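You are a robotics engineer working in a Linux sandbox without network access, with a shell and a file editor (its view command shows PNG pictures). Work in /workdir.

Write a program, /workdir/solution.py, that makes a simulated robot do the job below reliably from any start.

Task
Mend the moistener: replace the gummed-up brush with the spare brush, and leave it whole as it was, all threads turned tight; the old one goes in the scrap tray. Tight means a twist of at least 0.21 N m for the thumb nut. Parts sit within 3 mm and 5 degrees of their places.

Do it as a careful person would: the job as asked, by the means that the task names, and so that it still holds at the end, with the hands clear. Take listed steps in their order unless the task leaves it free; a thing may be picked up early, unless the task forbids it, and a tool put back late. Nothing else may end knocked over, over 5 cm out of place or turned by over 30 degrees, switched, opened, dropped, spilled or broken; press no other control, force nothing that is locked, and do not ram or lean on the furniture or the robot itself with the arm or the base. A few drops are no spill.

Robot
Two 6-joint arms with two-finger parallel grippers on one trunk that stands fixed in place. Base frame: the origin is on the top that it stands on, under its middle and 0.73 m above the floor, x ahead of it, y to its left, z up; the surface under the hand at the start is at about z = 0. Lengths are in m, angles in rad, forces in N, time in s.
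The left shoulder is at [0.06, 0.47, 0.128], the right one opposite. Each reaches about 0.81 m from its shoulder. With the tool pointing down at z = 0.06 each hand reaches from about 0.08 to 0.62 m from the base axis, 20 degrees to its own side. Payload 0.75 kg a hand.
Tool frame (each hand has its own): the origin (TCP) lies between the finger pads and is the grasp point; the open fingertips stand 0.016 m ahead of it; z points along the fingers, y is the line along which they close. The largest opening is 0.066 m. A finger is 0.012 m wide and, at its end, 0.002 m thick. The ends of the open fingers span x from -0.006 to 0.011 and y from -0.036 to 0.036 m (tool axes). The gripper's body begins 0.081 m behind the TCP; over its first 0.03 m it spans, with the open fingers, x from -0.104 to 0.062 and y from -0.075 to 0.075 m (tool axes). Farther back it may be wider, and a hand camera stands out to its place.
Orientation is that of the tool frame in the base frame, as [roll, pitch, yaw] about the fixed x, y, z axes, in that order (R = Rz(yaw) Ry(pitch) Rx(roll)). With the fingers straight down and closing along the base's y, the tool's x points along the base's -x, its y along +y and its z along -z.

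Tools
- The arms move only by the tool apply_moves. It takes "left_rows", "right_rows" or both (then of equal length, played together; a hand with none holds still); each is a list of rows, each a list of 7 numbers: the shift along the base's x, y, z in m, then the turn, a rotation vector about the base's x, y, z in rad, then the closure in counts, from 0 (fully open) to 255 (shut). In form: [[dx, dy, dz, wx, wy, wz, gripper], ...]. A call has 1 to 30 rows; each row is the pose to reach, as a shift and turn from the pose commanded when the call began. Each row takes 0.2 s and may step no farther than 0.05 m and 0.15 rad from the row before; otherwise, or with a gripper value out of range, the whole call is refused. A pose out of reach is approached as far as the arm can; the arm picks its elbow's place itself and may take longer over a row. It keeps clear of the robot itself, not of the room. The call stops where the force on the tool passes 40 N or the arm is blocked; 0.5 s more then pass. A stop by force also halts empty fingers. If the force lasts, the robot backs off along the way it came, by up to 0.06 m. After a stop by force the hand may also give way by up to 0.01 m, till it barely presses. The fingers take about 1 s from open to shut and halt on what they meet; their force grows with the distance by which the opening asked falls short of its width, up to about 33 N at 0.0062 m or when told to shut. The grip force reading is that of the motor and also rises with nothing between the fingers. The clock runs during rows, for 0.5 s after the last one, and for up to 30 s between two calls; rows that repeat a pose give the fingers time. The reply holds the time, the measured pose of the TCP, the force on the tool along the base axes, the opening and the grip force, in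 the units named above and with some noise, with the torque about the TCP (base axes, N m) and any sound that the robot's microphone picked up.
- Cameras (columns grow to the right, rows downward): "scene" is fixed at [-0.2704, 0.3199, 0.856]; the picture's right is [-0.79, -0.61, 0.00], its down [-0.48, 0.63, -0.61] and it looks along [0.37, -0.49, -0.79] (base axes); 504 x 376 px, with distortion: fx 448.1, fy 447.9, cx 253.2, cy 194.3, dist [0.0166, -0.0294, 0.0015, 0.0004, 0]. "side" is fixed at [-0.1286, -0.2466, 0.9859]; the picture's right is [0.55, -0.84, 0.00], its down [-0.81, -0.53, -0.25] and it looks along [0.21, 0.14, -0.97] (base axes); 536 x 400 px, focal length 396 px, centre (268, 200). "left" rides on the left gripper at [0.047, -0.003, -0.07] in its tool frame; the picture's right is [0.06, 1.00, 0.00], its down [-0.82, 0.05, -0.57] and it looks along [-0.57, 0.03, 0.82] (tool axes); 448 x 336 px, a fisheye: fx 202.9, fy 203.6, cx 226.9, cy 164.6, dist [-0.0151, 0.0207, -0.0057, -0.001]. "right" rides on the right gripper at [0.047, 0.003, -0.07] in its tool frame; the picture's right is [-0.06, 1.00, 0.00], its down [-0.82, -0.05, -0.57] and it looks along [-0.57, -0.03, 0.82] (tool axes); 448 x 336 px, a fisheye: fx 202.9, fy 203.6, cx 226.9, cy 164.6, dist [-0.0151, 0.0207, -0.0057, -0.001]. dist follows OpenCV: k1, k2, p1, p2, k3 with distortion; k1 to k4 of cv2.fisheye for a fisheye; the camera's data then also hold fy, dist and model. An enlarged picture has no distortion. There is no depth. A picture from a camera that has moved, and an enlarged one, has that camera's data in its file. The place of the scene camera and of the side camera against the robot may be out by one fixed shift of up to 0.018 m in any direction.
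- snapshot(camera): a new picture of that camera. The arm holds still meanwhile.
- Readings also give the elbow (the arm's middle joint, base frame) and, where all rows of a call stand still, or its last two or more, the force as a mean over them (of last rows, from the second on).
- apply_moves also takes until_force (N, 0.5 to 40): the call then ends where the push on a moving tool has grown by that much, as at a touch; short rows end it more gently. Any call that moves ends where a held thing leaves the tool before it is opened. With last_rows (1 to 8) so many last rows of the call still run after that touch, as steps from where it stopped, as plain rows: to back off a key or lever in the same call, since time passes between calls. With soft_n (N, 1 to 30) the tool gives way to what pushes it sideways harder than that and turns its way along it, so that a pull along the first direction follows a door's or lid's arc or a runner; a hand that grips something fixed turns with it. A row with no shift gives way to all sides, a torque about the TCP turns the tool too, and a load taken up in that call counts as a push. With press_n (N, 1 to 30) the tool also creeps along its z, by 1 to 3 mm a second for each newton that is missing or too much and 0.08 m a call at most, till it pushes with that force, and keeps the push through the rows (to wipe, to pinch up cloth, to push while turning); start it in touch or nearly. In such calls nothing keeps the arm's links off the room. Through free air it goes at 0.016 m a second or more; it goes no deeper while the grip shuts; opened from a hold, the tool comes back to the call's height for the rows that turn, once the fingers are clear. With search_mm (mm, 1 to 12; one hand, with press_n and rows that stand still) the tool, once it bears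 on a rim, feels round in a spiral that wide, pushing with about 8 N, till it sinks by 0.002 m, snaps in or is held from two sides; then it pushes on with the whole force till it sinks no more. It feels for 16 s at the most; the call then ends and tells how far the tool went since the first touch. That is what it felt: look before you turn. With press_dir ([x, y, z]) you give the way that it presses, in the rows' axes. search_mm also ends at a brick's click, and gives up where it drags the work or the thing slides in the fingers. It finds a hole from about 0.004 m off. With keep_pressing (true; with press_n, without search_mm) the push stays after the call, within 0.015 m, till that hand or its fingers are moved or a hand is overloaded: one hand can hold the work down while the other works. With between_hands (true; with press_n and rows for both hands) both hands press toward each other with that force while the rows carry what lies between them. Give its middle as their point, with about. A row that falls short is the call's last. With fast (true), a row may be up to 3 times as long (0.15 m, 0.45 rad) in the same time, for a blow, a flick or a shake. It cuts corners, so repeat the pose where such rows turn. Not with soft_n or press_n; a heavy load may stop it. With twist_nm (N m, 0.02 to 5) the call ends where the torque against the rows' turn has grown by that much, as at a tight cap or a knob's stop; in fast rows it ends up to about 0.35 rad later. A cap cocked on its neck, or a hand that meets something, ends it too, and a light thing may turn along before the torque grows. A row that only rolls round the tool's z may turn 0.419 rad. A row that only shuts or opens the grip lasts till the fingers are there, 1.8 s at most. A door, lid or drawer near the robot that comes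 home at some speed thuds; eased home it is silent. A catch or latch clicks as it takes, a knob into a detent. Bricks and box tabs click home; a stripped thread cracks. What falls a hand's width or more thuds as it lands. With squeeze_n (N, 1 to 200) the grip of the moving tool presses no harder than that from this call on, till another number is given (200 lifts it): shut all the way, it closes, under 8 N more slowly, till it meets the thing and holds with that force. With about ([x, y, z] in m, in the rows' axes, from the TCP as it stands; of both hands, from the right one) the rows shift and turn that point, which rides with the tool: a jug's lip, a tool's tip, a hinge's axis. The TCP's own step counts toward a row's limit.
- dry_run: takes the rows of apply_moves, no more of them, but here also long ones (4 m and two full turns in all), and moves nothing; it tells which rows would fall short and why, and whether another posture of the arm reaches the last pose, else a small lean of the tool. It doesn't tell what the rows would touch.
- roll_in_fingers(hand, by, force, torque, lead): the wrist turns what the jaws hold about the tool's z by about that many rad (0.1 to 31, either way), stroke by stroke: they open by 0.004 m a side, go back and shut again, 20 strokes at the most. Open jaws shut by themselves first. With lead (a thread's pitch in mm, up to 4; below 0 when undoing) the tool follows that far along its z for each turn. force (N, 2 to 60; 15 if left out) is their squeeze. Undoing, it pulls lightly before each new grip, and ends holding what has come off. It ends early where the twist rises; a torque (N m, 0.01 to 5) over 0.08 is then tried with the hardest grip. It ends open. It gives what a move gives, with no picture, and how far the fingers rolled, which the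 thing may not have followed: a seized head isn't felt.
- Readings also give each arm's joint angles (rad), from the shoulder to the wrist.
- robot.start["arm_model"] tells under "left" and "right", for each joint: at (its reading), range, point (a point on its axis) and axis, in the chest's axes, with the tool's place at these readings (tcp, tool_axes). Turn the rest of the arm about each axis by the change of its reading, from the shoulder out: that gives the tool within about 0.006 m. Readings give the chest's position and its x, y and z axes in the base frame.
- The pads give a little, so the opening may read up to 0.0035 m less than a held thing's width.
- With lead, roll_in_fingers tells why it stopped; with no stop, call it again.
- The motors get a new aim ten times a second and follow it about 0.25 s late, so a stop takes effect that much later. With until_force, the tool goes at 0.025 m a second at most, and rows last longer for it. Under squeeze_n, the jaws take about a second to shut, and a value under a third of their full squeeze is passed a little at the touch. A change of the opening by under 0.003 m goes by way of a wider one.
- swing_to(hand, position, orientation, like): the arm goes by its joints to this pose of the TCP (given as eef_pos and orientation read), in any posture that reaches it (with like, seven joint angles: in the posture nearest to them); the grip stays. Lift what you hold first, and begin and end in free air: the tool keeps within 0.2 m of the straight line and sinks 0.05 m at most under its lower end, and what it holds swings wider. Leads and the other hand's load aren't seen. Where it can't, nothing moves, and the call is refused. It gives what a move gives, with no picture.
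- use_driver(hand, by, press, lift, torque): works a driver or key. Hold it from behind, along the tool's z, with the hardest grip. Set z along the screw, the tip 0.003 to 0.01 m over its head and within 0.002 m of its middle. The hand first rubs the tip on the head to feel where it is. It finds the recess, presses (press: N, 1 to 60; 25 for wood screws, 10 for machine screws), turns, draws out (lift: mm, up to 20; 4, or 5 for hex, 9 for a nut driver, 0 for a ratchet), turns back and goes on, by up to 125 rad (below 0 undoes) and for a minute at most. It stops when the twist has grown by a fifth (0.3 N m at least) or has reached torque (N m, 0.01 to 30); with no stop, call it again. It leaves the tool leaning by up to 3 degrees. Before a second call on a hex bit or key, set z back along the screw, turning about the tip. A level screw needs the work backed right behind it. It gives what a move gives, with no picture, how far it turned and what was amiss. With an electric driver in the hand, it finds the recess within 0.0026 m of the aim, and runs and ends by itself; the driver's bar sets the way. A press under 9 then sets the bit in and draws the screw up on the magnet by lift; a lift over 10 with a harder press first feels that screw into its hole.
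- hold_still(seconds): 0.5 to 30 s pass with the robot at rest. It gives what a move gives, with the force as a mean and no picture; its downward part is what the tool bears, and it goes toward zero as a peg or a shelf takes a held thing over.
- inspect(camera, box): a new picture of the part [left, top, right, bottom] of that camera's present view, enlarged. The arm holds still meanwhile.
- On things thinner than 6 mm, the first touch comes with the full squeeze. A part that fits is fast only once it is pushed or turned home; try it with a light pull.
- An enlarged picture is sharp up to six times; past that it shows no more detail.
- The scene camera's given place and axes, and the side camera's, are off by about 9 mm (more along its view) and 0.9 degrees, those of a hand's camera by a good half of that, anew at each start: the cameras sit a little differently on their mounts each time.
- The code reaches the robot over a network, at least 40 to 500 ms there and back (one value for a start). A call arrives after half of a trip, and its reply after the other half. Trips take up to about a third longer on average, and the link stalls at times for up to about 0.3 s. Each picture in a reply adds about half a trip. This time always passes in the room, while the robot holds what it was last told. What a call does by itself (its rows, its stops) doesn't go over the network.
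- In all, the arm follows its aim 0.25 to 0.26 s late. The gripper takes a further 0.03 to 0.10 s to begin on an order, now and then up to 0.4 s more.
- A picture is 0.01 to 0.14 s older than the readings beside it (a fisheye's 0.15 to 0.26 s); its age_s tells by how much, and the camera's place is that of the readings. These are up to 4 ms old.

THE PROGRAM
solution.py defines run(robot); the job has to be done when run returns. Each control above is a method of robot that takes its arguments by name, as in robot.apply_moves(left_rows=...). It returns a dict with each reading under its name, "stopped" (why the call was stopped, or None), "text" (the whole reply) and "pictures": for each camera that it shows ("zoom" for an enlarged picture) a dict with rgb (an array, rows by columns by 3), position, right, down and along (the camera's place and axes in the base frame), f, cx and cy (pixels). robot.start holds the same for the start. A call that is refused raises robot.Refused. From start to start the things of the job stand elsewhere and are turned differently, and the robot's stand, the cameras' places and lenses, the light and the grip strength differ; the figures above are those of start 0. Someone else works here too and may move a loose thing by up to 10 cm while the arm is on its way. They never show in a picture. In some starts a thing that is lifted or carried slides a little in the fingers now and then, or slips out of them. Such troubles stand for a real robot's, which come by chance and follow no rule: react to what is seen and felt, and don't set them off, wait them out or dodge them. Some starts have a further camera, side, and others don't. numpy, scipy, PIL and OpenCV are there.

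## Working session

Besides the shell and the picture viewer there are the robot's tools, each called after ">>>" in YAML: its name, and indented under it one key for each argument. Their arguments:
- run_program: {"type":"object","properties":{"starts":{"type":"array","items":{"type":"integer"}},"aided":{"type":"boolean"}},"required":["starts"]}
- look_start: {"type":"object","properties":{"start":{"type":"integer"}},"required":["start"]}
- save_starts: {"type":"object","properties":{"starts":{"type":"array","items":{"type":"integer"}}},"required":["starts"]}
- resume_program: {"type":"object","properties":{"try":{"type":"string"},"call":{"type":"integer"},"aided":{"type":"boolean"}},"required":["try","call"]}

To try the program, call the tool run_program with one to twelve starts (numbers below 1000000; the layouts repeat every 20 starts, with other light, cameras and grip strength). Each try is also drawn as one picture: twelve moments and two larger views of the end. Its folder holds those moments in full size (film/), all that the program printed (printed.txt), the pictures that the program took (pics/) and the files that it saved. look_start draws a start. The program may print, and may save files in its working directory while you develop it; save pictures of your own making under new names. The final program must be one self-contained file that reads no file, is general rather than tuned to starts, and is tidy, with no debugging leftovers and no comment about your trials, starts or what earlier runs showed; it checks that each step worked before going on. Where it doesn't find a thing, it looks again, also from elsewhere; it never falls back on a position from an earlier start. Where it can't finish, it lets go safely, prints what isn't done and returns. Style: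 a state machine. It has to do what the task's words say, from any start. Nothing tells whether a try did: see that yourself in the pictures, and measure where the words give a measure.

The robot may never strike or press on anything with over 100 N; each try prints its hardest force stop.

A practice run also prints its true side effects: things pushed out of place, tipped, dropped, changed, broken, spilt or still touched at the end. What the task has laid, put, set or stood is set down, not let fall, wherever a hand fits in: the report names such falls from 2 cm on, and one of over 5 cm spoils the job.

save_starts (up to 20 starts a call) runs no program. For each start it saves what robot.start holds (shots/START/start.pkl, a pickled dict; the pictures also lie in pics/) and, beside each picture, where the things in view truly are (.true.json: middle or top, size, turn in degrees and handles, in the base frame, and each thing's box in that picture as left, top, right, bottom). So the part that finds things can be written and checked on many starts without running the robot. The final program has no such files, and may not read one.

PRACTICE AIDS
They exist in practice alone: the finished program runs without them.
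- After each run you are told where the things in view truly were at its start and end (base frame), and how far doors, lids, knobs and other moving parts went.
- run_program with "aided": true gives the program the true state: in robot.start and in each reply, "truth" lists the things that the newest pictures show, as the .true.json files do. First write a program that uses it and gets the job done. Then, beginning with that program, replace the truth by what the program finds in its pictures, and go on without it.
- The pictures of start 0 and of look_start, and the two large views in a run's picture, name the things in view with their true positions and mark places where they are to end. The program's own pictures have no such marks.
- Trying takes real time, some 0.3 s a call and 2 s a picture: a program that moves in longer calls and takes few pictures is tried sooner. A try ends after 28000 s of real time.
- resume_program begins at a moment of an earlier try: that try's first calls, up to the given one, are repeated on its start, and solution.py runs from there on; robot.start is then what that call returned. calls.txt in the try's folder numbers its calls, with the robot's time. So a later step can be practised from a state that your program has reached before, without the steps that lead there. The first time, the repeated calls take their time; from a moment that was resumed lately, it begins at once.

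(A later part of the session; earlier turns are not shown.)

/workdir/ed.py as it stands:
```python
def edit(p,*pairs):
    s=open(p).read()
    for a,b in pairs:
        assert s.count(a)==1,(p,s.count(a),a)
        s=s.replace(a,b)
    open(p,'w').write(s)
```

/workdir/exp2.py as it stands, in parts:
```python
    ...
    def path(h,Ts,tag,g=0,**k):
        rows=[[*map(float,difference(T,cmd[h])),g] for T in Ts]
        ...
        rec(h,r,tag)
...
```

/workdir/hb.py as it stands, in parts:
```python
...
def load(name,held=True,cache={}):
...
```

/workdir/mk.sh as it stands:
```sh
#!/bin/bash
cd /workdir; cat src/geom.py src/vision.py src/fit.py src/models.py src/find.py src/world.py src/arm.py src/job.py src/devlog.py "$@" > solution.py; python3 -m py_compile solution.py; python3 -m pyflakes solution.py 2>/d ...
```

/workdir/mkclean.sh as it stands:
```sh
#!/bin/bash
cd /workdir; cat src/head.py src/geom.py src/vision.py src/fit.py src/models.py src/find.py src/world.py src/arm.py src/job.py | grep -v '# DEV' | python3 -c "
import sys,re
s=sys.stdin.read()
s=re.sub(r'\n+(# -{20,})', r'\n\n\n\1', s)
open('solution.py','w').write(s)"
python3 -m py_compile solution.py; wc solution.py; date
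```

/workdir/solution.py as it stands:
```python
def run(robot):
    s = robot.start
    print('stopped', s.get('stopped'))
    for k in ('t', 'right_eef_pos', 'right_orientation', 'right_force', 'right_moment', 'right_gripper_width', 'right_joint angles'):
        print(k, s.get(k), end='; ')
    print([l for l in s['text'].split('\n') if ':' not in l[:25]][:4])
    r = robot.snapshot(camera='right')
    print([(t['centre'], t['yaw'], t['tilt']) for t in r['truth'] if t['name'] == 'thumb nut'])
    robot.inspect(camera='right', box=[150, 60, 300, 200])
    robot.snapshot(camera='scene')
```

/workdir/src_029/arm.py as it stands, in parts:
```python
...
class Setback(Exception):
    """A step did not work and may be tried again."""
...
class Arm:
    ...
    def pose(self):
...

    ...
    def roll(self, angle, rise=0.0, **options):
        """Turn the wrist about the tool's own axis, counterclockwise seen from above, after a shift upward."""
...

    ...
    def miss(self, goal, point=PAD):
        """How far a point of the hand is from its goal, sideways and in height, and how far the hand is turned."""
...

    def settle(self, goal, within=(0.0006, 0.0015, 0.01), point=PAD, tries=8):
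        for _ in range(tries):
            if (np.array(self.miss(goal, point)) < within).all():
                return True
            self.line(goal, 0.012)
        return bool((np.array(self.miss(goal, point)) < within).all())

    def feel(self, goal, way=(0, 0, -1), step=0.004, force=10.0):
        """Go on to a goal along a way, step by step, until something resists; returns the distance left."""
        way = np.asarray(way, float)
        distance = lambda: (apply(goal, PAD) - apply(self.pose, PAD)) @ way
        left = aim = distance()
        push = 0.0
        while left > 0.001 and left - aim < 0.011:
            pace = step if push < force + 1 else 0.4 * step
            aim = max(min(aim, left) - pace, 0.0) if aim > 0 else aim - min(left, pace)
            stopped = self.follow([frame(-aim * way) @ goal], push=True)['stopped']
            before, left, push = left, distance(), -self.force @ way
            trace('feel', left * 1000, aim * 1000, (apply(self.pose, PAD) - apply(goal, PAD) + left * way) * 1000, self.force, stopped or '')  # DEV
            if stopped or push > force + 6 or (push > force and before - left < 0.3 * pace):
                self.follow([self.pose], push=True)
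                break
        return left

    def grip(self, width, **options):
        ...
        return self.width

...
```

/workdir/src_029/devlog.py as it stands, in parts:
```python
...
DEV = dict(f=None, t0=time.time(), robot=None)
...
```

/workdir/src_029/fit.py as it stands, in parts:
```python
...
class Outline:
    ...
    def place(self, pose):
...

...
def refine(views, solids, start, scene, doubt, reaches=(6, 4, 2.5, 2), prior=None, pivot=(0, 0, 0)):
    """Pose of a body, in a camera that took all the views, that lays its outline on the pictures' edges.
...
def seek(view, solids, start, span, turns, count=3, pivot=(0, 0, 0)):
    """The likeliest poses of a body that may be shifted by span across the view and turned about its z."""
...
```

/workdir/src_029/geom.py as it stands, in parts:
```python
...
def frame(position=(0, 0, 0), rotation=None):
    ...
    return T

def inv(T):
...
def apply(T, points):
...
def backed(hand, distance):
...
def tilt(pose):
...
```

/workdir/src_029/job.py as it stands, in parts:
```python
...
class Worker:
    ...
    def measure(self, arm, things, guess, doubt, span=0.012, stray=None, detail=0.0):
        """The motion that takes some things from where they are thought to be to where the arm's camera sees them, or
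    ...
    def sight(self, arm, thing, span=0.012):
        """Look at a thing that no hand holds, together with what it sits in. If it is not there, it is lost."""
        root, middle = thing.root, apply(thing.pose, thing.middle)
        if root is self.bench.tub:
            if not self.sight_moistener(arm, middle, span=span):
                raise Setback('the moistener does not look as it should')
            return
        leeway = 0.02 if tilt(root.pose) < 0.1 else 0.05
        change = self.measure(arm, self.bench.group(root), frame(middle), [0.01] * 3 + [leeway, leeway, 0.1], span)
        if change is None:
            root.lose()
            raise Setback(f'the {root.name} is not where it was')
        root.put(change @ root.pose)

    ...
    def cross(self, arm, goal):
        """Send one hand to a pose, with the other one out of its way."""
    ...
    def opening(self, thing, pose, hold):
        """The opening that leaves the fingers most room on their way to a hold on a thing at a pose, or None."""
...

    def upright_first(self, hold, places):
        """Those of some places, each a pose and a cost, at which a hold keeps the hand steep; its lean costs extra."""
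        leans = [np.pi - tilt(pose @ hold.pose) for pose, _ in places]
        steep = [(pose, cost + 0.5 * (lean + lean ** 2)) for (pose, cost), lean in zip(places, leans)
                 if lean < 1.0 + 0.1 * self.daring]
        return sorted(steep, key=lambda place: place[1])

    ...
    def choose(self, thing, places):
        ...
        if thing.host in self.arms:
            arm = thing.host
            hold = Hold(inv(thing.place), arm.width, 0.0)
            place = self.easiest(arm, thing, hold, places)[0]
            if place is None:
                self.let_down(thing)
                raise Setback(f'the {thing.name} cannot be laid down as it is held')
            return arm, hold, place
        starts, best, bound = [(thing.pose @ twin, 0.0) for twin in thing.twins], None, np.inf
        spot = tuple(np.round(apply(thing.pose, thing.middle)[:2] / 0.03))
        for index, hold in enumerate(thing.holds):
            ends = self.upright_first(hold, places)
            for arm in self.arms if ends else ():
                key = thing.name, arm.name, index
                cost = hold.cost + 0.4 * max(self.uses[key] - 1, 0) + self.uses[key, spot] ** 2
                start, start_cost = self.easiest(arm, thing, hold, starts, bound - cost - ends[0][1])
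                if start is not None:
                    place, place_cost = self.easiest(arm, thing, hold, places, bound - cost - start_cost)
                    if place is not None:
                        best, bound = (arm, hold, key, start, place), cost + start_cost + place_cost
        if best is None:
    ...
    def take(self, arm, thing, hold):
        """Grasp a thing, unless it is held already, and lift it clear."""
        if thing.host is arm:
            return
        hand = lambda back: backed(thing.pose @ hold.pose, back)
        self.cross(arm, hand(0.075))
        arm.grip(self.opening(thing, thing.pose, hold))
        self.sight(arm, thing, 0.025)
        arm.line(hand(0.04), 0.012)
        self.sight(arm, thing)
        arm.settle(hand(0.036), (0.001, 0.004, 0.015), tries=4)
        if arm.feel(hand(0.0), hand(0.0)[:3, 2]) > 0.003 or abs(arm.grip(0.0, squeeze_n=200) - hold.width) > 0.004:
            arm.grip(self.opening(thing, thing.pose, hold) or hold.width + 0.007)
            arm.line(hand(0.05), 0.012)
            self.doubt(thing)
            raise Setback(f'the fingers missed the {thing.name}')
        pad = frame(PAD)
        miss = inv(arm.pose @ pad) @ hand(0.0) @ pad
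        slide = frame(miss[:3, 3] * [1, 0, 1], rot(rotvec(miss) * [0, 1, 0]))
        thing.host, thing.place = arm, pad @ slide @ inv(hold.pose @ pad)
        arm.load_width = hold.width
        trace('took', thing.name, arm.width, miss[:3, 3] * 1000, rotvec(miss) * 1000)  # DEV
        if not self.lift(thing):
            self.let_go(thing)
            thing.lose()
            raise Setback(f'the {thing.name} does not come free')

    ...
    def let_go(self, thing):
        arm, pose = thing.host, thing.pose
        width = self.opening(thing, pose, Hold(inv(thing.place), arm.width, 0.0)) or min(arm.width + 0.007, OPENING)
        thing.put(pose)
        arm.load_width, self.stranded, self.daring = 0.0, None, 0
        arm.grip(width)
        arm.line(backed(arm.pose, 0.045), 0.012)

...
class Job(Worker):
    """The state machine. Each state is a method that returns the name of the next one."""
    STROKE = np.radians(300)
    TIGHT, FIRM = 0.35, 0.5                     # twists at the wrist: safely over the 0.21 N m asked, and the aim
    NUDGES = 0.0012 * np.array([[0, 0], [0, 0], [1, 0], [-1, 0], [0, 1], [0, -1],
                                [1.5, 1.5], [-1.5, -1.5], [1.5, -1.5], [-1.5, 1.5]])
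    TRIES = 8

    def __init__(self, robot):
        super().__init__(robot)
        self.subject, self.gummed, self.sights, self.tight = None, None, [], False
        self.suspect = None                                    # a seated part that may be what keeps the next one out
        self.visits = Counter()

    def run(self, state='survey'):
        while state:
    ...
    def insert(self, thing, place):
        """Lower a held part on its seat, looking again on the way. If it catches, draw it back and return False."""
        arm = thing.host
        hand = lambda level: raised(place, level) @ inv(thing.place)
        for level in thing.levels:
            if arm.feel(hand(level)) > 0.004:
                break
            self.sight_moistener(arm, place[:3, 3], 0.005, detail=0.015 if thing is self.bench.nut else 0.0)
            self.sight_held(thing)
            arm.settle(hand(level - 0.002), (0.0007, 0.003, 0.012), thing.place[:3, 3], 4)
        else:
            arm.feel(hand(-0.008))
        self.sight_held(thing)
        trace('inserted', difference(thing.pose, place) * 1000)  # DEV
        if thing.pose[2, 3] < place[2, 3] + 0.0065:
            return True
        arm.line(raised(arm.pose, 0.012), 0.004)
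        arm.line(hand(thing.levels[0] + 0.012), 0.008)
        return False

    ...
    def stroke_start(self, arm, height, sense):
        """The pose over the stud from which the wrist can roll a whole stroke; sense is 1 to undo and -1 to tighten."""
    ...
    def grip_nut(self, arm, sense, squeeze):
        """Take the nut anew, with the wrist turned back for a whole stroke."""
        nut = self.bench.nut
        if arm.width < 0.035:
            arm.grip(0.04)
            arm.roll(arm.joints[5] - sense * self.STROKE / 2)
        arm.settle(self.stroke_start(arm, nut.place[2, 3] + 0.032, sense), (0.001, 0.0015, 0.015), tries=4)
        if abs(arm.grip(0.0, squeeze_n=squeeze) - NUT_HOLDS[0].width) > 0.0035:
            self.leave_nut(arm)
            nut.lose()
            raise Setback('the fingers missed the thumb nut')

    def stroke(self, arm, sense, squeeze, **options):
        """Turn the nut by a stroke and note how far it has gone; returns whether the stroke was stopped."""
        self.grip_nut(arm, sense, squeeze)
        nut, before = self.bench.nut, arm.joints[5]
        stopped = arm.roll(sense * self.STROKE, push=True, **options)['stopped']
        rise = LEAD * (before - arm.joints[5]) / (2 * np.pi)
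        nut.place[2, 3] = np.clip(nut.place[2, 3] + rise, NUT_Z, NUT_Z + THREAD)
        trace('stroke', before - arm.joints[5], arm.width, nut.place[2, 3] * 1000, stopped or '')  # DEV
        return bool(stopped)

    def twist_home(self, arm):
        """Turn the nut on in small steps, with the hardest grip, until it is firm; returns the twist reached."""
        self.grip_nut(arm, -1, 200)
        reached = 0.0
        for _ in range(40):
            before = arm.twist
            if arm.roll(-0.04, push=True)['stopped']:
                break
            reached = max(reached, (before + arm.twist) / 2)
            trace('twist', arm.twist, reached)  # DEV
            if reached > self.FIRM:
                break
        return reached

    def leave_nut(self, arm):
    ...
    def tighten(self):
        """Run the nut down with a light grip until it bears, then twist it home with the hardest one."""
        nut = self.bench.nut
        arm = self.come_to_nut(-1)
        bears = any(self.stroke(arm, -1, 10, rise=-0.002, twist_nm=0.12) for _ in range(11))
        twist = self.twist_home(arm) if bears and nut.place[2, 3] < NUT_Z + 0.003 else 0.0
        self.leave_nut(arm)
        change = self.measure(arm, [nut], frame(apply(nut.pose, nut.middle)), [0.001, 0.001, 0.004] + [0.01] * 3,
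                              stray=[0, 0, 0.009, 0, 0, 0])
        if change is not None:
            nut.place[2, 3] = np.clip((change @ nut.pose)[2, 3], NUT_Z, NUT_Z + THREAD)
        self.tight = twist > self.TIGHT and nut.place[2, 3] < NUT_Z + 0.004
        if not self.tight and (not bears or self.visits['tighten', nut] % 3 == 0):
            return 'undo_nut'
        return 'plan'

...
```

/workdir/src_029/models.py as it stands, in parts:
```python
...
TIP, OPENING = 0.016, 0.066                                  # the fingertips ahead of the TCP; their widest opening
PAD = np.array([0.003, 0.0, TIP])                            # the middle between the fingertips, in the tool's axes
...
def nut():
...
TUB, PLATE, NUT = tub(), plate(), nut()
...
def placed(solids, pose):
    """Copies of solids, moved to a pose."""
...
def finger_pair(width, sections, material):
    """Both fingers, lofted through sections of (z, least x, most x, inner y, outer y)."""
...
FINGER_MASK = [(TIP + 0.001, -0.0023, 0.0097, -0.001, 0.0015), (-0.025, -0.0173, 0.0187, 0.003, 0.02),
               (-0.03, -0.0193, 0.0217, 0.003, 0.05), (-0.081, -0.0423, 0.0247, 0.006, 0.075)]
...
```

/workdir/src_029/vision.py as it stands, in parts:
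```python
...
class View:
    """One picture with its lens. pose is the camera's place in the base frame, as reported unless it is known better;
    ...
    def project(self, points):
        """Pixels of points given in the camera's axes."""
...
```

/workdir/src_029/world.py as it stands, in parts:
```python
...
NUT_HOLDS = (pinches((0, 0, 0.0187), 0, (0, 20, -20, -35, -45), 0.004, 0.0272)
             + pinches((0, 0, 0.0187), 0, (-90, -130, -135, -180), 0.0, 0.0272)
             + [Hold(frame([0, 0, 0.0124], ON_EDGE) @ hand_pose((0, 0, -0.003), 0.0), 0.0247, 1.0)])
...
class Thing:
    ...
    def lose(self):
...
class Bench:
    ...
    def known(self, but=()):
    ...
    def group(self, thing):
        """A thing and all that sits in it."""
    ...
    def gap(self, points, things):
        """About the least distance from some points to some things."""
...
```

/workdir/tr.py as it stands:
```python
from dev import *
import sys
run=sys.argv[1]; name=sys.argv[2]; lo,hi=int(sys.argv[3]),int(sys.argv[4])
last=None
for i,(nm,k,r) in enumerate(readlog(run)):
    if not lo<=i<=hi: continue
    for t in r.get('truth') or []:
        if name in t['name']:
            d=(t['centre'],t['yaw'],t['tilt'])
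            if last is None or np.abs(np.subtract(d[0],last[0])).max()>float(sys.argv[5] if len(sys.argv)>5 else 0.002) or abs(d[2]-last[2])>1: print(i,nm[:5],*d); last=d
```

```bash
cd /workdir && python3 - <<'EOF'
from ed import edit
edit('src/arm.py',
('''            self.line(goal, 0.012)
        return bool(''','''            if self.line(goal, 0.012)['stopped']:
                break
        return bool('''),
('''until something resists; returns the distance left."""''','''until it is held up or skids; returns the distance left."""'''),
('''        distance = lambda: (apply(goal, PAD) - apply(self.pose, PAD)) @ way
        left = aim = distance()
''','''        ahead = lambda: apply(goal, PAD) - apply(self.pose, PAD)
        left = aim = ahead() @ way
'''),
("before, left, push = left, distance(), -self.force @ way\n","before, left, push = left, ahead() @ way, -self.force @ way\n            skids = push > force / 2 and np.linalg.norm(ahead() - left * way) > 0.008\n"),
("if stopped or push > force + 6 or (","if stopped or skids or push > force + 6 or ("))
edit('src/job.py',
('''        change = self.measure(arm, self.bench.group(root), frame(middle), [0.01] * 3 + [leeway, leeway, 0.1], span)
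''','''        doubt = [max(0.01, 0.4 * span)] * 3 + [leeway, leeway, 0.1]
        change = self.measure(arm, self.bench.group(root), frame(middle), doubt, span)
'''),
('''    def upright_first(self, hold, places):
''','''    def hidden(self, thing, hand):
        """Whether other things may hide a loose thing from the camera of a hand on its way to a pose."""
        eye = apply(backed(hand, 0.075), self.arms[0].mount[:3, 3])
        line = np.linspace(eye, apply(thing.pose, thing.middle), 16)[:-3]
        return thing.host is None and self.bench.gap(line, self.bench.known([thing])) < 0.012

    def upright_first(self, hold, places):
'''),
('''        starts, best, bound = [(thing.pose @ twin, 0.0) for twin in thing.twins], None, np.inf
''','''        poses, best, bound = [thing.pose @ twin for twin in thing.twins], None, np.inf
'''),
('''            ends = self.upright_first(hold, places)
''','''            starts = [(pose, 1.5 * self.hidden(thing, pose @ hold.pose)) for pose in poses]
            ends = self.upright_first(hold, places)
'''),
('''        hand = lambda back: backed(thing.pose @ hold.pose, back)
        self.cross(arm, hand(0.075))
        arm.grip(self.opening(thing, thing.pose, hold))
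''','''        hand = lambda back: backed(thing.pose @ hold.pose, back)
        width = self.opening(thing, thing.pose, hold)
        if tilt(hand(0.0)) < np.pi - 0.6:                      # a leaning hand lies farther from where it is read
            self.cross(arm, hand(0.12))
            arm.grip(OPENING)
            self.sight(arm, thing, 0.05)
        self.cross(arm, hand(0.075))
        arm.grip(width)
'''),
('''            arm.grip(self.opening(thing, thing.pose, hold) or hold.width + 0.007)
''','''            arm.grip(width)
'''),
('''        if thing.pose[2, 3] < place[2, 3] + 0.0065:
''','''        miss = thing.pose[:3, 3] - place[:3, 3]
        if np.linalg.norm(miss[:2]) < 0.0045 and miss[2] < 0.0065:
'''),
("    TRIES = 8\n","    TRIES = 12\n"),
('''        nut = self.bench.nut
        if arm.width < 0.035:
            arm.grip(0.04)
            arm.roll(arm.joints[5] - sense * self.STROKE / 2)
        arm.settle(self.stroke_start(arm, nut.place[2, 3] + 0.032, sense), (0.001, 0.0015, 0.015), tries=4)
        if abs(arm.grip(0.0, squeeze_n=squeeze) - NUT_HOLDS[0].width) > 0.0035:
            self.leave_nut(arm)
            nut.lose()
            raise Setback('the fingers missed the thumb nut')
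''','''        if arm.width < 0.035:
            arm.grip(0.04)
            if arm.roll(arm.joints[5] - sense * self.STROKE / 2)['stopped']:
                self.leave_nut(arm)
                raise Setback('the open fingers met the thumb nut')
        arm.settle(self.stroke_start(arm, self.bench.nut.place[2, 3] + 0.032, sense), (0.001, 0.0015, 0.015), tries=4)
        arm.grip(0.0, squeeze_n=squeeze)
        self.check_nut(arm)

    def check_nut(self, arm):
        """Unless the fingers are right across the nut, take the hand away and have the nut sought anew."""
        if abs(arm.width - NUT_HOLDS[0].width) > 0.0035:
            self.leave_nut(arm)
            self.bench.nut.lose()
            raise Setback('the fingers are off the thumb nut')
'''),
('''  # DEV
        return bool(stopped)
''','''  # DEV
        self.check_nut(arm)
        return bool(stopped)
'''),
('''            reached = max(reached, (before + arm.twist) / 2)
''','''            self.check_nut(arm)
            reached = max(reached, (before + arm.twist) / 2)
'''),
("self.stroke(arm, -1, 10, rise","self.stroke(arm, -1, 18, rise"),
("Run the nut down with a light grip until","Run the nut down with a moderate grip until"))
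EOF
./mk.sh; cat > /tmp/t104.py <<'EOF'
import sys,glob,os,json,runpy,numpy as np,cv2
from PIL import Image
G=runpy.run_path('/workdir/solution.py'); globals().update(G)
run='/workdir/runs/029_start104'
calls=[l.split() for l in open(run+'/calls.txt')]
shots=[int(c[0]) for c in calls if len(c)>3 and c[3] in('snapshot','inspect')]
files=dict(zip(shots,sorted((f for f in glob.glob(run+'/pics/*.png') if not os.path.basename(f).startswith('000')),key=lambda f:int(os.path.basename(f).split('_')[0]))))
mount=frame([0.047,0.003,-0.07],Rotation.from_matrix(np.array([[-.06,1,0],[-.82,-.05,-.57],[-.57,-.03,.82]]).T).as_matrix())
for n in (607,653,667,680):
    p=json.load(open(files[n][:-4]+'.json')); p['rgb']=np.array(Image.open(files[n]).convert('RGB')); v=View(p)
    for span,d in ((0.025,0.01),(0.05,0.02)):
        nutp=v.pose@inv(mount)@frame([0,0,0.075])@inv(NUT_HOLDS[7].pose)
        guess=frame(apply(nutp,[0,0,0.0124])); solids=placed(NUT,inv(guess)@nutp); prior=inv(v.pose)@guess
        scene=[(finger_pair(0.045,FINGER_MASK,'hidden'),inv(mount))]; doubt=[d]*3+[.05,.05,.1]
        out=[refine([v],solids,s,scene,doubt,(8,6,4,3)) for s in [prior]+seek(v,solids,prior,span,(-0.06,0,0.06))]
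        print(n,span,'tilt %.2f'%tilt(nutp),[(round(float(a),2),((inv(prior)@q)[:3,3]*1000).round().astype(int).tolist(),v.project(q[:3,3]).round().astype(int).tolist()) for q,a in out])
EOF
python3 /tmp/t104.py
```

```text
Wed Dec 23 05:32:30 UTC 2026
607 0.025 tilt 3.08 [(0.01, [0, 0, 0], [226, 102]), (0.83, [-17, 25, 22], [237, 141]), (0.83, [-17, 25, 23], [237, 141]), (0.83, [-18, 27, 22], [237, 141])]
607 0.05 tilt 3.08 [(0.17, [-5, 4, 10], [231, 117]), (0.82, [-19, 29, 20], [237, 140]), (0.83, [-19, 29, 20], [237, 140]), (0.83, [-19, 30, 20], [237, 140])]
653 0.025 tilt 3.06 [(0.02, [0, 0, 0], [226, 102]), (0.33, [-15, 4, 21], [243, 131]), (0.33, [-16, 4, 21], [243, 131]), (0.32, [-16, 5, 21], [243, 131])]
653 0.05 tilt 3.06 [(0.02, [0, 0, 0], [226, 102]), (0.84, [-22, 28, 26], [239, 146]), (0.82, [-22, 28, 26], [239, 147]), (0.81, [-22, 28, 26], [239, 147])]
667 0.025 tilt 2.97 [(0.02, [0, 0, 0], [226, 102]), (0.75, [-18, 27, 21], [232, 143]), (0.75, [-19, 28, 21], [232, 143]), (0.69, [-17, 25, 22], [232, 143])]
667 0.05 tilt 2.97 [(0.19, [-9, 0, 12], [235, 118]), (0.79, [-21, 32, 18], [232, 142]), (0.81, [-21, 33, 18], [232, 142]), (0.76, [-21, 33, 18], [232, 142])]
680 0.025 tilt 3.07 [(0.03, [2, 1, 1], [224, 103]), (0.84, [-20, 26, 21], [237, 140]), (0.84, [-20, 25, 21], [237, 140]), (0.79, [-20, 26, 21], [237, 140])]
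680 0.05 tilt 3.07 [(0.17, [-7, 8, 7], [231, 116]), (0.82, [-21, 29, 19], [237, 139]), (0.84, [-21, 28, 19], [237, 139]), (0.8, [-22, 30, 19], [237, 139])]
```

```bash
cd /workdir && cat > src/drops1.py <<'EOF'
NO_SIDE = {12, 16, 0}
DROPS = {12: [('nut','seat',0.9)], 13: [('nut','park',0.3)], 14: [('nut','seat',0.5)], 17: [('nut','park',0.5)], 0: [('nut','seat',1.0)], 1: [('nut','seat',0.3)],
         15: [('plate','seat',0.7)], 19: [('spare','seat',0.3)], 2: [('old','scrap',0.6)]}
EOF
./mk.sh src/inject.py src/drops1.py && python3 smoke.py runs/028_start43 66 | tail -3; cat > /tmp/ch.py <<'EOF'
import sys,glob,runpy,time,numpy as np
G=runpy.run_path('/workdir/solution.py')
import builtins
class R: start={}; n=0
for pat in ('028_start61/cp_0183*','028_start61/cp_0234*','028_start43/cp_*park_plate*','028_start43/cp_*seat_nut*','028_start43/cp_*seat_plate*'):
    f=glob.glob('/workdir/runs/'+pat)[0]; n,state,job=G['restore'](f,R())
    class Stop(BaseException): pass
    def take(arm,thing,hold): print(pat,arm.name,[i for i,h in enumerate(thing.holds) if h is hold],'%.1fs'%(time.process_time()-t)); raise Stop
    job.take=take; job.cross=lambda *a:None; job.sight_moistener=lambda *a,**k:True
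    for a in job.arms: a.grip=lambda *a,**k:0
    t=time.process_time()
    try: getattr(job,state)()
    except Stop: pass
EOF
cd /tmp/smoke && python3 /tmp/ch.py
```

```text
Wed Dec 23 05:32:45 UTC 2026
ok to 67
028_start61/cp_0183* right [7] 56.9s
028_start61/cp_0234* right [3] 51.6s
028_start43/cp_*park_plate* left [0] 0.3s
028_start43/cp_*seat_nut* right [0] 5.3s
028_start43/cp_*seat_plate* left [0] 0.4s
```

>>> run_program:
  starts: [112,113,114,115,116,117,118,119,120,121,122,124]
  aided: true

```text
start 112: the program ran to its end; ended at 1386 s after 896 calls; force stops 0; side effects: none; picture: runs/034_start112/film.png
truly, at the start (base frame, m): clean brush middle [0.208, 0.05, 0.044], turned -90.0 degrees; spare brush middle [0.128, -0.17, 0.042], turned -59.0 degrees; clean brush middle [0.272, 0.05, 0.044], turned -90.0 degrees; keeper plate middle [0.24, 0.05, 0.056], turned -90.0 degrees; thumb nut middle [0.24, -0.026, 0.055], turned -90.0 degrees; gummed-up brush middle [0.24, 0.05, 0.044], turned -90.0 degrees; wet scrap top [0.23, 0.29, 0.004], turned -90.0 degrees; leaflet middle [0.525, -0.024, 0.133], turned -91.0 degrees; brush stand middle [0.128, -0.17, 0.01], turned -59.0 degrees; scrap tray middle [0.23, 0.29, 0.02], turned -90.0 degrees
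truly, at the end (base frame, m): clean brush middle [0.208, 0.049, 0.044], turned -90.0 degrees; spare brush middle [0.24, 0.049, 0.044], turned -90.0 degrees; clean brush middle [0.272, 0.049, 0.044], turned -90.0 degrees; keeper plate middle [0.241, 0.049, 0.056], turned -90.0 degrees; thumb nut middle [0.24, -0.026, 0.055], turned 128.0 degrees; gummed-up brush middle [0.23, 0.292, 0.04], turned -90.0 degrees; wet scrap top [0.23, 0.29, 0.004], turned -90.0 degrees; scrap tray middle [0.23, 0.29, 0.02], turned -90.0 degrees; brush stand middle [0.128, -0.17, 0.01], turned -59.0 degrees; torch middle [0.6, -0.5, 0.022], turned -78.0 degrees
The keeper plate slipped from the fingers.
INJECT ('nut', 'seat', 0.9) at call 607 [ 0.239 -0.029  0.124]
The thumb nut slipped from the fingers.
Setback in park: the thumb nut is not where it was.
Setback in park: the thumb nut is not where it was.
The moistener is mended.
calls 896 real 2653 {('park', 'thumb nut'): 5, ('park', 'keeper plate'): 3, ('seat', 'keeper plate'): 3, ('seat', 'thumb nut'): 2, ('search', 'thumb nut'): 4}

start 113: the program ran to its end; ended at 1200 s after 623 calls; force stops 0; side effects: none; picture: runs/034_start113/film.png
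truly, at the start (base frame, m): clean brush middle [0.208, -0.05, 0.044], turned -90.0 degrees; spare brush middle [0.328, -0.235, 0.042], turned -122.0 degrees; clean brush middle [0.272, -0.05, 0.044], turned -90.0 degrees; keeper plate middle [0.24, -0.05, 0.056], turned -90.0 degrees; thumb nut middle [0.24, -0.126, 0.055], turned -90.0 degrees; gummed-up brush middle [0.24, -0.05, 0.044], turned -90.0 degrees; wet scrap top [0.23, 0.19, 0.004], turned -90.0 degrees; leaflet middle [0.509, 0.074, 0.133], turned -88.0 degrees; brush stand middle [0.328, -0.235, 0.01], turned -122.0 degrees; scrap tray middle [0.23, 0.19, 0.02], turned -90.0 degrees
truly, at the end (base frame, m): clean brush middle [0.208, -0.05, 0.044], turned -90.0 degrees; spare brush middle [0.24, -0.05, 0.044], turned -90.0 degrees; clean brush middle [0.272, -0.05, 0.044], turned -90.0 degrees; keeper plate middle [0.24, -0.05, 0.056], turned -90.0 degrees; thumb nut middle [0.24, -0.126, 0.055], turned 9.0 degrees; gummed-up brush middle [0.23, 0.186, 0.04], turned -89.0 degrees; wet scrap top [0.23, 0.19, 0.004], turned -90.0 degrees; brush stand middle [0.328, -0.235, 0.01], turned -122.0 degrees; scrap tray middle [0.23, 0.19, 0.02], turned -90.0 degrees; leaflet middle [0.509, 0.074, 0.133], turned -88.0 degrees
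INJECT ('nut', 'park', 0.3) at call 122 [ 0.239 -0.152  0.113]
The thumb nut slipped from the fingers.
The moistener is mended.
calls 623 real 2251 {('park', 'thumb nut'): 3, ('search', 'thumb nut'): 2}

start 114: the program ran to its end; ended at 1384 s after 886 calls; force stops 0; side effects: none; picture: runs/034_start114/film.png
truly, at the start (base frame, m): clean brush middle [0.258, 0.0, 0.044], turned -90.0 degrees; spare brush middle [0.144, -0.13, 0.042], turned -74.0 degrees; clean brush middle [0.322, 0.0, 0.044], turned -90.0 degrees; keeper plate middle [0.29, 0.0, 0.056], turned -90.0 degrees; thumb nut middle [0.29, -0.076, 0.055], turned -90.0 degrees; gummed-up brush middle [0.29, 0.0, 0.044], turned -90.0 degrees; wet scrap top [0.28, 0.24, 0.004], turned -90.0 degrees; leaflet middle [0.47, 0.132, 0.133], turned -86.0 degrees; scrap tray middle [0.28, 0.24, 0.02], turned -90.0 degrees; brush stand middle [0.144, -0.13, 0.01], turned -74.0 degrees
truly, at the end (base frame, m): clean brush middle [0.258, 0.0, 0.044], turned -90.0 degrees; spare brush middle [0.29, 0.0, 0.044], turned -90.0 degrees; clean brush middle [0.322, 0.0, 0.044], turned -90.0 degrees; keeper plate middle [0.29, 0.001, 0.056], turned -90.0 degrees; thumb nut middle [0.29, -0.076, 0.055], turned -15.0 degrees; gummed-up brush middle [0.28, 0.242, 0.04], turned -90.0 degrees; wet scrap top [0.28, 0.239, 0.004], turned -90.0 degrees; scrap tray middle [0.28, 0.239, 0.02], turned -90.0 degrees; brush stand middle [0.144, -0.131, 0.01], turned -74.0 degrees; leaflet middle [0.47, 0.132, 0.133], turned -86.0 degrees
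Setback in seat: the thumb nut is not where it was.
INJECT ('nut', 'seat', 0.5) at call 430 [ 0.232 -0.043  0.129]
The thumb nut slipped from the fingers.
Setback in park: the thumb nut is not where it was.
Setback in park: the thumb nut is not where it was.
Setback in seat: the thumb nut is not where it was.
The moistener is mended.
calls 886 real 2803 {('park', 'thumb nut'): 5, ('seat', 'thumb nut'): 4, ('search', 'thumb nut'): 6}

start 115: the program ran to its end; ended at 1127 s after 626 calls; force stops 0; side effects: none; picture: runs/034_start115/film.png
truly, at the start (base frame, m): clean brush middle [0.208, 0.05, 0.044], turned -90.0 degrees; spare brush middle [0.105, -0.088, 0.042], turned -111.0 degrees; clean brush middle [0.272, 0.05, 0.044], turned -90.0 degrees; keeper plate middle [0.24, 0.05, 0.056], turned -90.0 degrees; thumb nut middle [0.24, -0.026, 0.055], turned -90.0 degrees; gummed-up brush middle [0.24, 0.05, 0.044], turned -90.0 degrees; wet scrap top [0.23, 0.29, 0.004], turned -90.0 degrees; leaflet middle [0.421, 0.104, 0.133], turned -86.0 degrees; scrap tray middle [0.23, 0.29, 0.02], turned -90.0 degrees; brush stand middle [0.105, -0.088, 0.01], turned -111.0 degrees
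truly, at the end (base frame, m): clean brush middle [0.208, 0.05, 0.044], turned -90.0 degrees; spare brush middle [0.24, 0.05, 0.044], turned -90.0 degrees; clean brush middle [0.272, 0.05, 0.044], turned -90.0 degrees; keeper plate middle [0.241, 0.049, 0.056], turned -90.0 degrees; thumb nut middle [0.24, -0.026, 0.055], turned 21.0 degrees; gummed-up brush middle [0.232, 0.268, 0.012], turned -111.0 degrees; wet scrap top [0.231, 0.289, 0.004], turned -90.0 degrees; scrap tray middle [0.231, 0.289, 0.02], turned -90.0 degrees; leaflet middle [0.442, 0.097, 0.133], turned -91.0 degrees; brush stand middle [0.105, -0.088, 0.01], turned -111.0 degrees
INJECT ('plate', 'seat', 0.7) at call 329 [0.221 0.283 0.184]
The keeper plate slipped from the fingers.
The moistener is mended.
calls 626 real 2043 {('park', 'keeper plate'): 2, ('seat', 'keeper plate'): 2}

start 116: the program ran to its end; ended at 781 s after 515 calls; force stops 0; side effects: none; picture: runs/034_start116/film.png
truly, at the start (base frame, m): clean brush middle [0.258, 0.0, 0.044], turned -90.0 degrees; spare brush middle [0.353, -0.229, 0.042], turned -89.0 degrees; clean brush middle [0.322, 0.0, 0.044], turned -90.0 degrees; keeper plate middle [0.29, 0.0, 0.056], turned -90.0 degrees; thumb nut middle [0.29, -0.076, 0.055], turned -90.0 degrees; gummed-up brush middle [0.29, 0.0, 0.044], turned -90.0 degrees; wet scrap top [0.28, 0.24, 0.004], turned -90.0 degrees; brush stand middle [0.353, -0.229, 0.01], turned -89.0 degrees; scrap tray middle [0.28, 0.24, 0.02], turned -90.0 degrees; leaflet middle [0.573, -0.017, 0.133], turned -98.0 degrees
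truly, at the end (base frame, m): clean brush middle [0.258, 0.0, 0.044], turned -90.0 degrees; spare brush middle [0.29, 0.0, 0.044], turned -90.0 degrees; clean brush middle [0.322, 0.0, 0.044], turned -90.0 degrees; keeper plate middle [0.291, 0.001, 0.056], turned -90.0 degrees; thumb nut middle [0.29, -0.076, 0.055], turned -99.0 degrees; gummed-up brush middle [0.279, 0.238, 0.04], turned -90.0 degrees; wet scrap top [0.28, 0.24, 0.004], turned -90.0 degrees; scrap tray middle [0.28, 0.24, 0.02], turned -90.0 degrees; brush stand middle [0.353, -0.229, 0.01], turned -89.0 degrees
The moistener is mended.
calls 515 real 1547 {}

start 117: the program ran to its end; ended at 738 s after 535 calls; force stops 0; side effects: none; picture: runs/034_start117/film.png
truly, at the start (base frame, m): clean brush middle [0.258, 0.0, 0.044], turned -90.0 degrees; spare brush middle [0.308, -0.21, 0.042], turned -66.0 degrees; clean brush middle [0.322, 0.0, 0.044], turned -90.0 degrees; keeper plate middle [0.29, 0.0, 0.056], turned -90.0 degrees; thumb nut middle [0.29, -0.076, 0.055], turned -90.0 degrees; gummed-up brush middle [0.29, 0.0, 0.044], turned -90.0 degrees; wet scrap top [0.28, 0.24, 0.004], turned -90.0 degrees; brush stand middle [0.308, -0.21, 0.01], turned -66.0 degrees; scrap tray middle [0.28, 0.24, 0.02], turned -90.0 degrees; leaflet middle [0.603, 0.013, 0.133], turned -107.0 degrees
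truly, at the end (base frame, m): clean brush middle [0.258, 0.0, 0.044], turned -90.0 degrees; spare brush middle [0.29, -0.001, 0.044], turned -90.0 degrees; clean brush middle [0.322, 0.0, 0.044], turned -90.0 degrees; keeper plate middle [0.291, -0.001, 0.056], turned -90.0 degrees; thumb nut middle [0.29, -0.076, 0.055], turned 73.0 degrees; gummed-up brush middle [0.279, 0.238, 0.04], turned -90.0 degrees; wet scrap top [0.28, 0.24, 0.004], turned -90.0 degrees; scrap tray middle [0.28, 0.24, 0.02], turned -90.0 degrees; brush stand middle [0.308, -0.21, 0.01], turned -66.0 degrees
INJECT ('nut', 'park', 0.5) at call 123 [ 0.235 -0.058  0.131]
The thumb nut slipped from the fingers.
The moistener is mended.
calls 535 real 1510 {}

start 118: the program ran to its end; ended at 1067 s after 550 calls; force stops 0; side effects: none; picture: runs/034_start118/film.png
truly, at the start (base frame, m): clean brush middle [0.208, 0.05, 0.044], turned -90.0 degrees; spare brush middle [0.294, -0.211, 0.042], turned -74.0 degrees; clean brush middle [0.272, 0.05, 0.044], turned -90.0 degrees; keeper plate middle [0.24, 0.05, 0.056], turned -90.0 degrees; thumb nut middle [0.24, -0.026, 0.055], turned -90.0 degrees; gummed-up brush middle [0.24, 0.05, 0.044], turned -90.0 degrees; wet scrap top [0.23, 0.29, 0.004], turned -90.0 degrees; leaflet middle [0.442, 0.114, 0.133], turned -94.0 degrees; brush stand middle [0.294, -0.211, 0.01], turned -74.0 degrees; scrap tray middle [0.23, 0.29, 0.02], turned -90.0 degrees
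truly, at the end (base frame, m): clean brush middle [0.208, 0.05, 0.044], turned -90.0 degrees; spare brush middle [0.24, 0.05, 0.044], turned 90.0 degrees; clean brush middle [0.272, 0.05, 0.044], turned -90.0 degrees; keeper plate middle [0.241, 0.05, 0.056], turned -90.0 degrees; thumb nut middle [0.24, -0.026, 0.055], turned -3.0 degrees; gummed-up brush middle [0.231, 0.289, 0.04], turned -90.0 degrees; wet scrap top [0.23, 0.29, 0.004], turned -90.0 degrees; scrap tray middle [0.23, 0.29, 0.02], turned -90.0 degrees; brush stand middle [0.294, -0.211, 0.01], turned -74.0 degrees; leaflet middle [0.442, 0.114, 0.133], turned -94.0 degrees
The moistener is mended.
calls 550 real 1828 {}

start 119: the program ran to its end; ended at 869 s after 639 calls; force stops 0; side effects: none; picture: runs/034_start119/film.png
truly, at the start (base frame, m): clean brush middle [0.258, 0.0, 0.044], turned -90.0 degrees; spare brush middle [0.288, -0.233, 0.042], turned -68.0 degrees; clean brush middle [0.322, 0.0, 0.044], turned -90.0 degrees; keeper plate middle [0.29, 0.0, 0.056], turned -90.0 degrees; thumb nut middle [0.29, -0.076, 0.055], turned -90.0 degrees; gummed-up brush middle [0.29, 0.0, 0.044], turned -90.0 degrees; wet scrap top [0.28, 0.24, 0.004], turned -90.0 degrees; brush stand middle [0.288, -0.233, 0.01], turned -68.0 degrees; leaflet middle [0.521, -0.066, 0.133], turned -99.0 degrees; scrap tray middle [0.28, 0.24, 0.02], turned -90.0 degrees
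truly, at the end (base frame, m): clean brush middle [0.258, 0.0, 0.044], turned -90.0 degrees; spare brush middle [0.29, 0.0, 0.044], turned -90.0 degrees; clean brush middle [0.322, 0.0, 0.044], turned -90.0 degrees; keeper plate middle [0.29, 0.001, 0.056], turned -90.0 degrees; thumb nut middle [0.29, -0.076, 0.055], turned -106.0 degrees; gummed-up brush middle [0.28, 0.237, 0.04], turned -89.0 degrees; wet scrap top [0.28, 0.24, 0.004], turned -90.0 degrees; scrap tray middle [0.28, 0.24, 0.02], turned -90.0 degrees; brush stand middle [0.288, -0.234, 0.01], turned -69.0 degrees; leaflet middle [0.521, -0.066, 0.133], turned -99.0 degrees
INJECT ('spare', 'seat', 0.3) at call 254 [ 0.294 -0.154  0.125]
The spare brush slipped from the fingers.
The moistener is mended.
calls 639 real 1922 {('seat', 'spare brush'): 2}

start 120: the program ran to its end; ended at 899 s after 583 calls; force stops 1, the hardest at 40 N; side effects: none; picture: runs/034_start120/film.png
truly, at the start (base frame, m): clean brush middle [0.158, -0.05, 0.044], turned -90.0 degrees; spare brush middle [0.062, -0.277, 0.042], turned -77.0 degrees; clean brush middle [0.222, -0.05, 0.044], turned -90.0 degrees; keeper plate middle [0.19, -0.05, 0.056], turned -90.0 degrees; thumb nut middle [0.19, -0.126, 0.055], turned -90.0 degrees; gummed-up brush middle [0.19, -0.05, 0.044], turned -90.0 degrees; wet scrap top [0.18, 0.19, 0.004], turned -90.0 degrees; leaflet middle [0.461, -0.028, 0.133], turned -70.0 degrees; scrap tray middle [0.18, 0.19, 0.02], turned -90.0 degrees; brush stand middle [0.062, -0.277, 0.01], turned -77.0 degrees
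truly, at the end (base frame, m): clean brush middle [0.158, -0.05, 0.044], turned -90.0 degrees; spare brush middle [0.19, -0.051, 0.044], turned -90.0 degrees; clean brush middle [0.222, -0.05, 0.044], turned -91.0 degrees; keeper plate middle [0.19, -0.05, 0.056], turned -91.0 degrees; thumb nut middle [0.19, -0.126, 0.055], turned -69.0 degrees; gummed-up brush middle [0.18, 0.186, 0.04], turned -90.0 degrees; wet scrap top [0.18, 0.19, 0.004], turned -90.0 degrees; scrap tray middle [0.18, 0.19, 0.02], turned -90.0 degrees; brush stand middle [0.062, -0.277, 0.01], turned -77.0 degrees; leaflet middle [0.508, -0.098, 0.133], turned -72.0 degrees; torch middle [0.55, -0.6, 0.022], turned -78.0 degrees
INJECT ('nut', 'seat', 1.0) at call 415 [ 0.175 -0.127  0.132]
The thumb nut slipped from the fingers.
Setback in search: the left hand met something on its way.
The moistener is mended.
calls 583 real 1875 {('seat', 'thumb nut'): 2, ('search', 'thumb nut'): 2}

start 121: the program ran to its end; ended at 2397 s after 1418 calls; force stops 0; side effects: none; picture: runs/034_start121/film.png
truly, at the start (base frame, m): clean brush middle [0.258, -0.05, 0.044], turned -90.0 degrees; spare brush middle [0.299, -0.267, 0.042], turned -61.0 degrees; clean brush middle [0.322, -0.05, 0.044], turned -90.0 degrees; keeper plate middle [0.29, -0.05, 0.056], turned -90.0 degrees; thumb nut middle [0.29, -0.126, 0.055], turned -90.0 degrees; gummed-up brush middle [0.29, -0.05, 0.044], turned -90.0 degrees; wet scrap top [0.28, 0.19, 0.004], turned -90.0 degrees; brush stand middle [0.299, -0.267, 0.01], turned -61.0 degrees; scrap tray middle [0.28, 0.19, 0.02], turned -90.0 degrees; leaflet middle [0.619, -0.145, 0.133], turned -77.0 degrees
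truly, at the end (base frame, m): clean brush middle [0.258, -0.05, 0.044], turned -90.0 degrees; spare brush middle [0.29, -0.05, 0.044], turned -90.0 degrees; clean brush middle [0.322, -0.05, 0.044], turned -90.0 degrees; keeper plate middle [0.29, -0.05, 0.056], turned -90.0 degrees; thumb nut middle [0.29, -0.126, 0.055], turned -131.0 degrees; gummed-up brush middle [0.283, 0.194, 0.04], turned -89.0 degrees; wet scrap top [0.281, 0.191, 0.004], turned -90.0 degrees; brush stand middle [0.299, -0.267, 0.01], turned -61.0 degrees; scrap tray middle [0.281, 0.191, 0.02], turned -90.0 degrees
Setback in seat: the thumb nut is not where it was.
INJECT ('nut', 'seat', 0.3) at call 543 [ 0.189 -0.045  0.092]
The thumb nut slipped from the fingers.
Setback in park: the fingers missed the thumb nut.
Setback in park: the fingers missed the thumb nut.
Setback in park: the fingers missed the thumb nut.
Setback in seat: the fingers missed the thumb nut.
Setback in seat: the thumb nut is not where it was.
The moistener is mended.
calls 1418 real 4044 {('park', 'thumb nut'): 9, ('park', 'keeper plate'): 2, ('seat', 'keeper plate'): 2, ('seat', 'thumb nut'): 6, ('search', 'thumb nut'): 11}

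start 122: the program ran to its end; ended at 1065 s after 603 calls; force stops 0; side effects: none; picture: runs/034_start122/film.png
truly, at the start (base frame, m): clean brush middle [0.208, 0.05, 0.044], turned -90.0 degrees; spare brush middle [0.358, -0.159, 0.042], turned -76.0 degrees; clean brush middle [0.272, 0.05, 0.044], turned -90.0 degrees; keeper plate middle [0.24, 0.05, 0.056], turned -90.0 degrees; thumb nut middle [0.24, -0.026, 0.055], turned -90.0 degrees; gummed-up brush middle [0.24, 0.05, 0.044], turned -90.0 degrees; wet scrap top [0.23, 0.29, 0.004], turned -90.0 degrees; scrap tray middle [0.23, 0.29, 0.02], turned -90.0 degrees; brush stand middle [0.358, -0.159, 0.01], turned -76.0 degrees; leaflet middle [0.589, -0.022, 0.133], turned -80.0 degrees
truly, at the end (base frame, m): clean brush middle [0.208, 0.05, 0.044], turned -90.0 degrees; spare brush middle [0.24, 0.05, 0.044], turned -90.0 degrees; clean brush middle [0.272, 0.05, 0.044], turned -90.0 degrees; keeper plate middle [0.24, 0.051, 0.056], turned -90.0 degrees; thumb nut middle [0.24, -0.026, 0.055], turned -104.0 degrees; gummed-up brush middle [0.23, 0.295, 0.012], turned 90.0 degrees; wet scrap top [0.229, 0.298, 0.004], turned -90.0 degrees; scrap tray middle [0.229, 0.298, 0.02], turned -90.0 degrees; brush stand middle [0.358, -0.159, 0.01], turned -76.0 degrees; torch middle [0.6, -0.5, 0.022], turned -78.0 degrees
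INJECT ('old', 'scrap', 0.6) at call 200 [0.24  0.187 0.136]
The gummed-up brush slipped from the fingers.
Setback in scrap: the gummed-up brush is not where it was.
Setback in scrap: the fingers missed the gummed-up brush.
The moistener is mended.
calls 603 real 1892 {('scrap', 'gummed-up brush'): 4, ('search', 'gummed-up brush'): 3}

start 124: the program ran to its end; ended at 1016 s after 735 calls; force stops 0; side effects: none; picture: runs/034_start124/film.png
truly, at the start (base frame, m): clean brush middle [0.258, -0.1, 0.044], turned -90.0 degrees; spare brush middle [0.192, -0.26, 0.042], turned -59.0 degrees; clean brush middle [0.322, -0.1, 0.044], turned -90.0 degrees; keeper plate middle [0.29, -0.1, 0.056], turned -90.0 degrees; thumb nut middle [0.29, -0.176, 0.055], turned -90.0 degrees; gummed-up brush middle [0.29, -0.1, 0.044], turned -90.0 degrees; wet scrap top [0.28, 0.14, 0.004], turned -90.0 degrees; scrap tray middle [0.28, 0.14, 0.02], turned -90.0 degrees; brush stand middle [0.192, -0.26, 0.01], turned -59.0 degrees; leaflet middle [0.615, 0.005, 0.133], turned -81.0 degrees
truly, at the end (base frame, m): clean brush middle [0.258, -0.1, 0.044], turned -90.0 degrees; spare brush middle [0.29, -0.1, 0.044], turned -90.0 degrees; clean brush middle [0.322, -0.1, 0.044], turned -90.0 degrees; keeper plate middle [0.29, -0.099, 0.056], turned -90.0 degrees; thumb nut middle [0.29, -0.176, 0.055], turned -64.0 degrees; gummed-up brush middle [0.281, 0.135, 0.04], turned -90.0 degrees; wet scrap top [0.28, 0.14, 0.004], turned -90.0 degrees; brush stand middle [0.184, -0.257, 0.01], turned -60.0 degrees; scrap tray middle [0.28, 0.14, 0.02], turned -90.0 degrees
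The moistener is mended.
calls 735 real 2241 {('park', 'thumb nut'): 3, ('seat', 'thumb nut'): 2, ('search', 'thumb nut'): 2}
```

```bash
cd /workdir && ./mkclean.sh && awk 'length>120' solution.py | wc -l && wc -l solution.py && python3 smoke.py runs/028_start43 66 | tail -3; ls runs | tail -20
```

```text
 1832 11389 95319 solution.py
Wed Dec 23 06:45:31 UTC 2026
0
1832 solution.py
ok to 67
030_start102
030_start103
030_start104
030_start105
030_start107
031_start107
032_start104
033_start107
034_start112
034_start113
034_start114
034_start115
034_start116
034_start117
034_start118
034_start119
034_start120
034_start121
034_start122
034_start124
```

```bash
cd /workdir && cat runs/034_start120/printed.txt | head -60; python3 tr.py runs/034_start120 leaflet | head -80
```

```text
INJECT ('nut', 'seat', 1.0) at call 415 [ 0.175 -0.127  0.132]
The thumb nut slipped from the fingers.
Setback in search: the left hand met something on its way.
The moistener is mended.
calls 583 real 1875 {('seat', 'thumb nut'): 2, ('search', 'thumb nut'): 2}Traceback (most recent call last):
  File "/workdir/tr.py", line 3, in <module>
    run=sys.argv[1]; name=sys.argv[2]; lo,hi=int(sys.argv[3]),int(sys.argv[4])
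                                                 ~~~~~~~~^^^
IndexError: list index out of range
```

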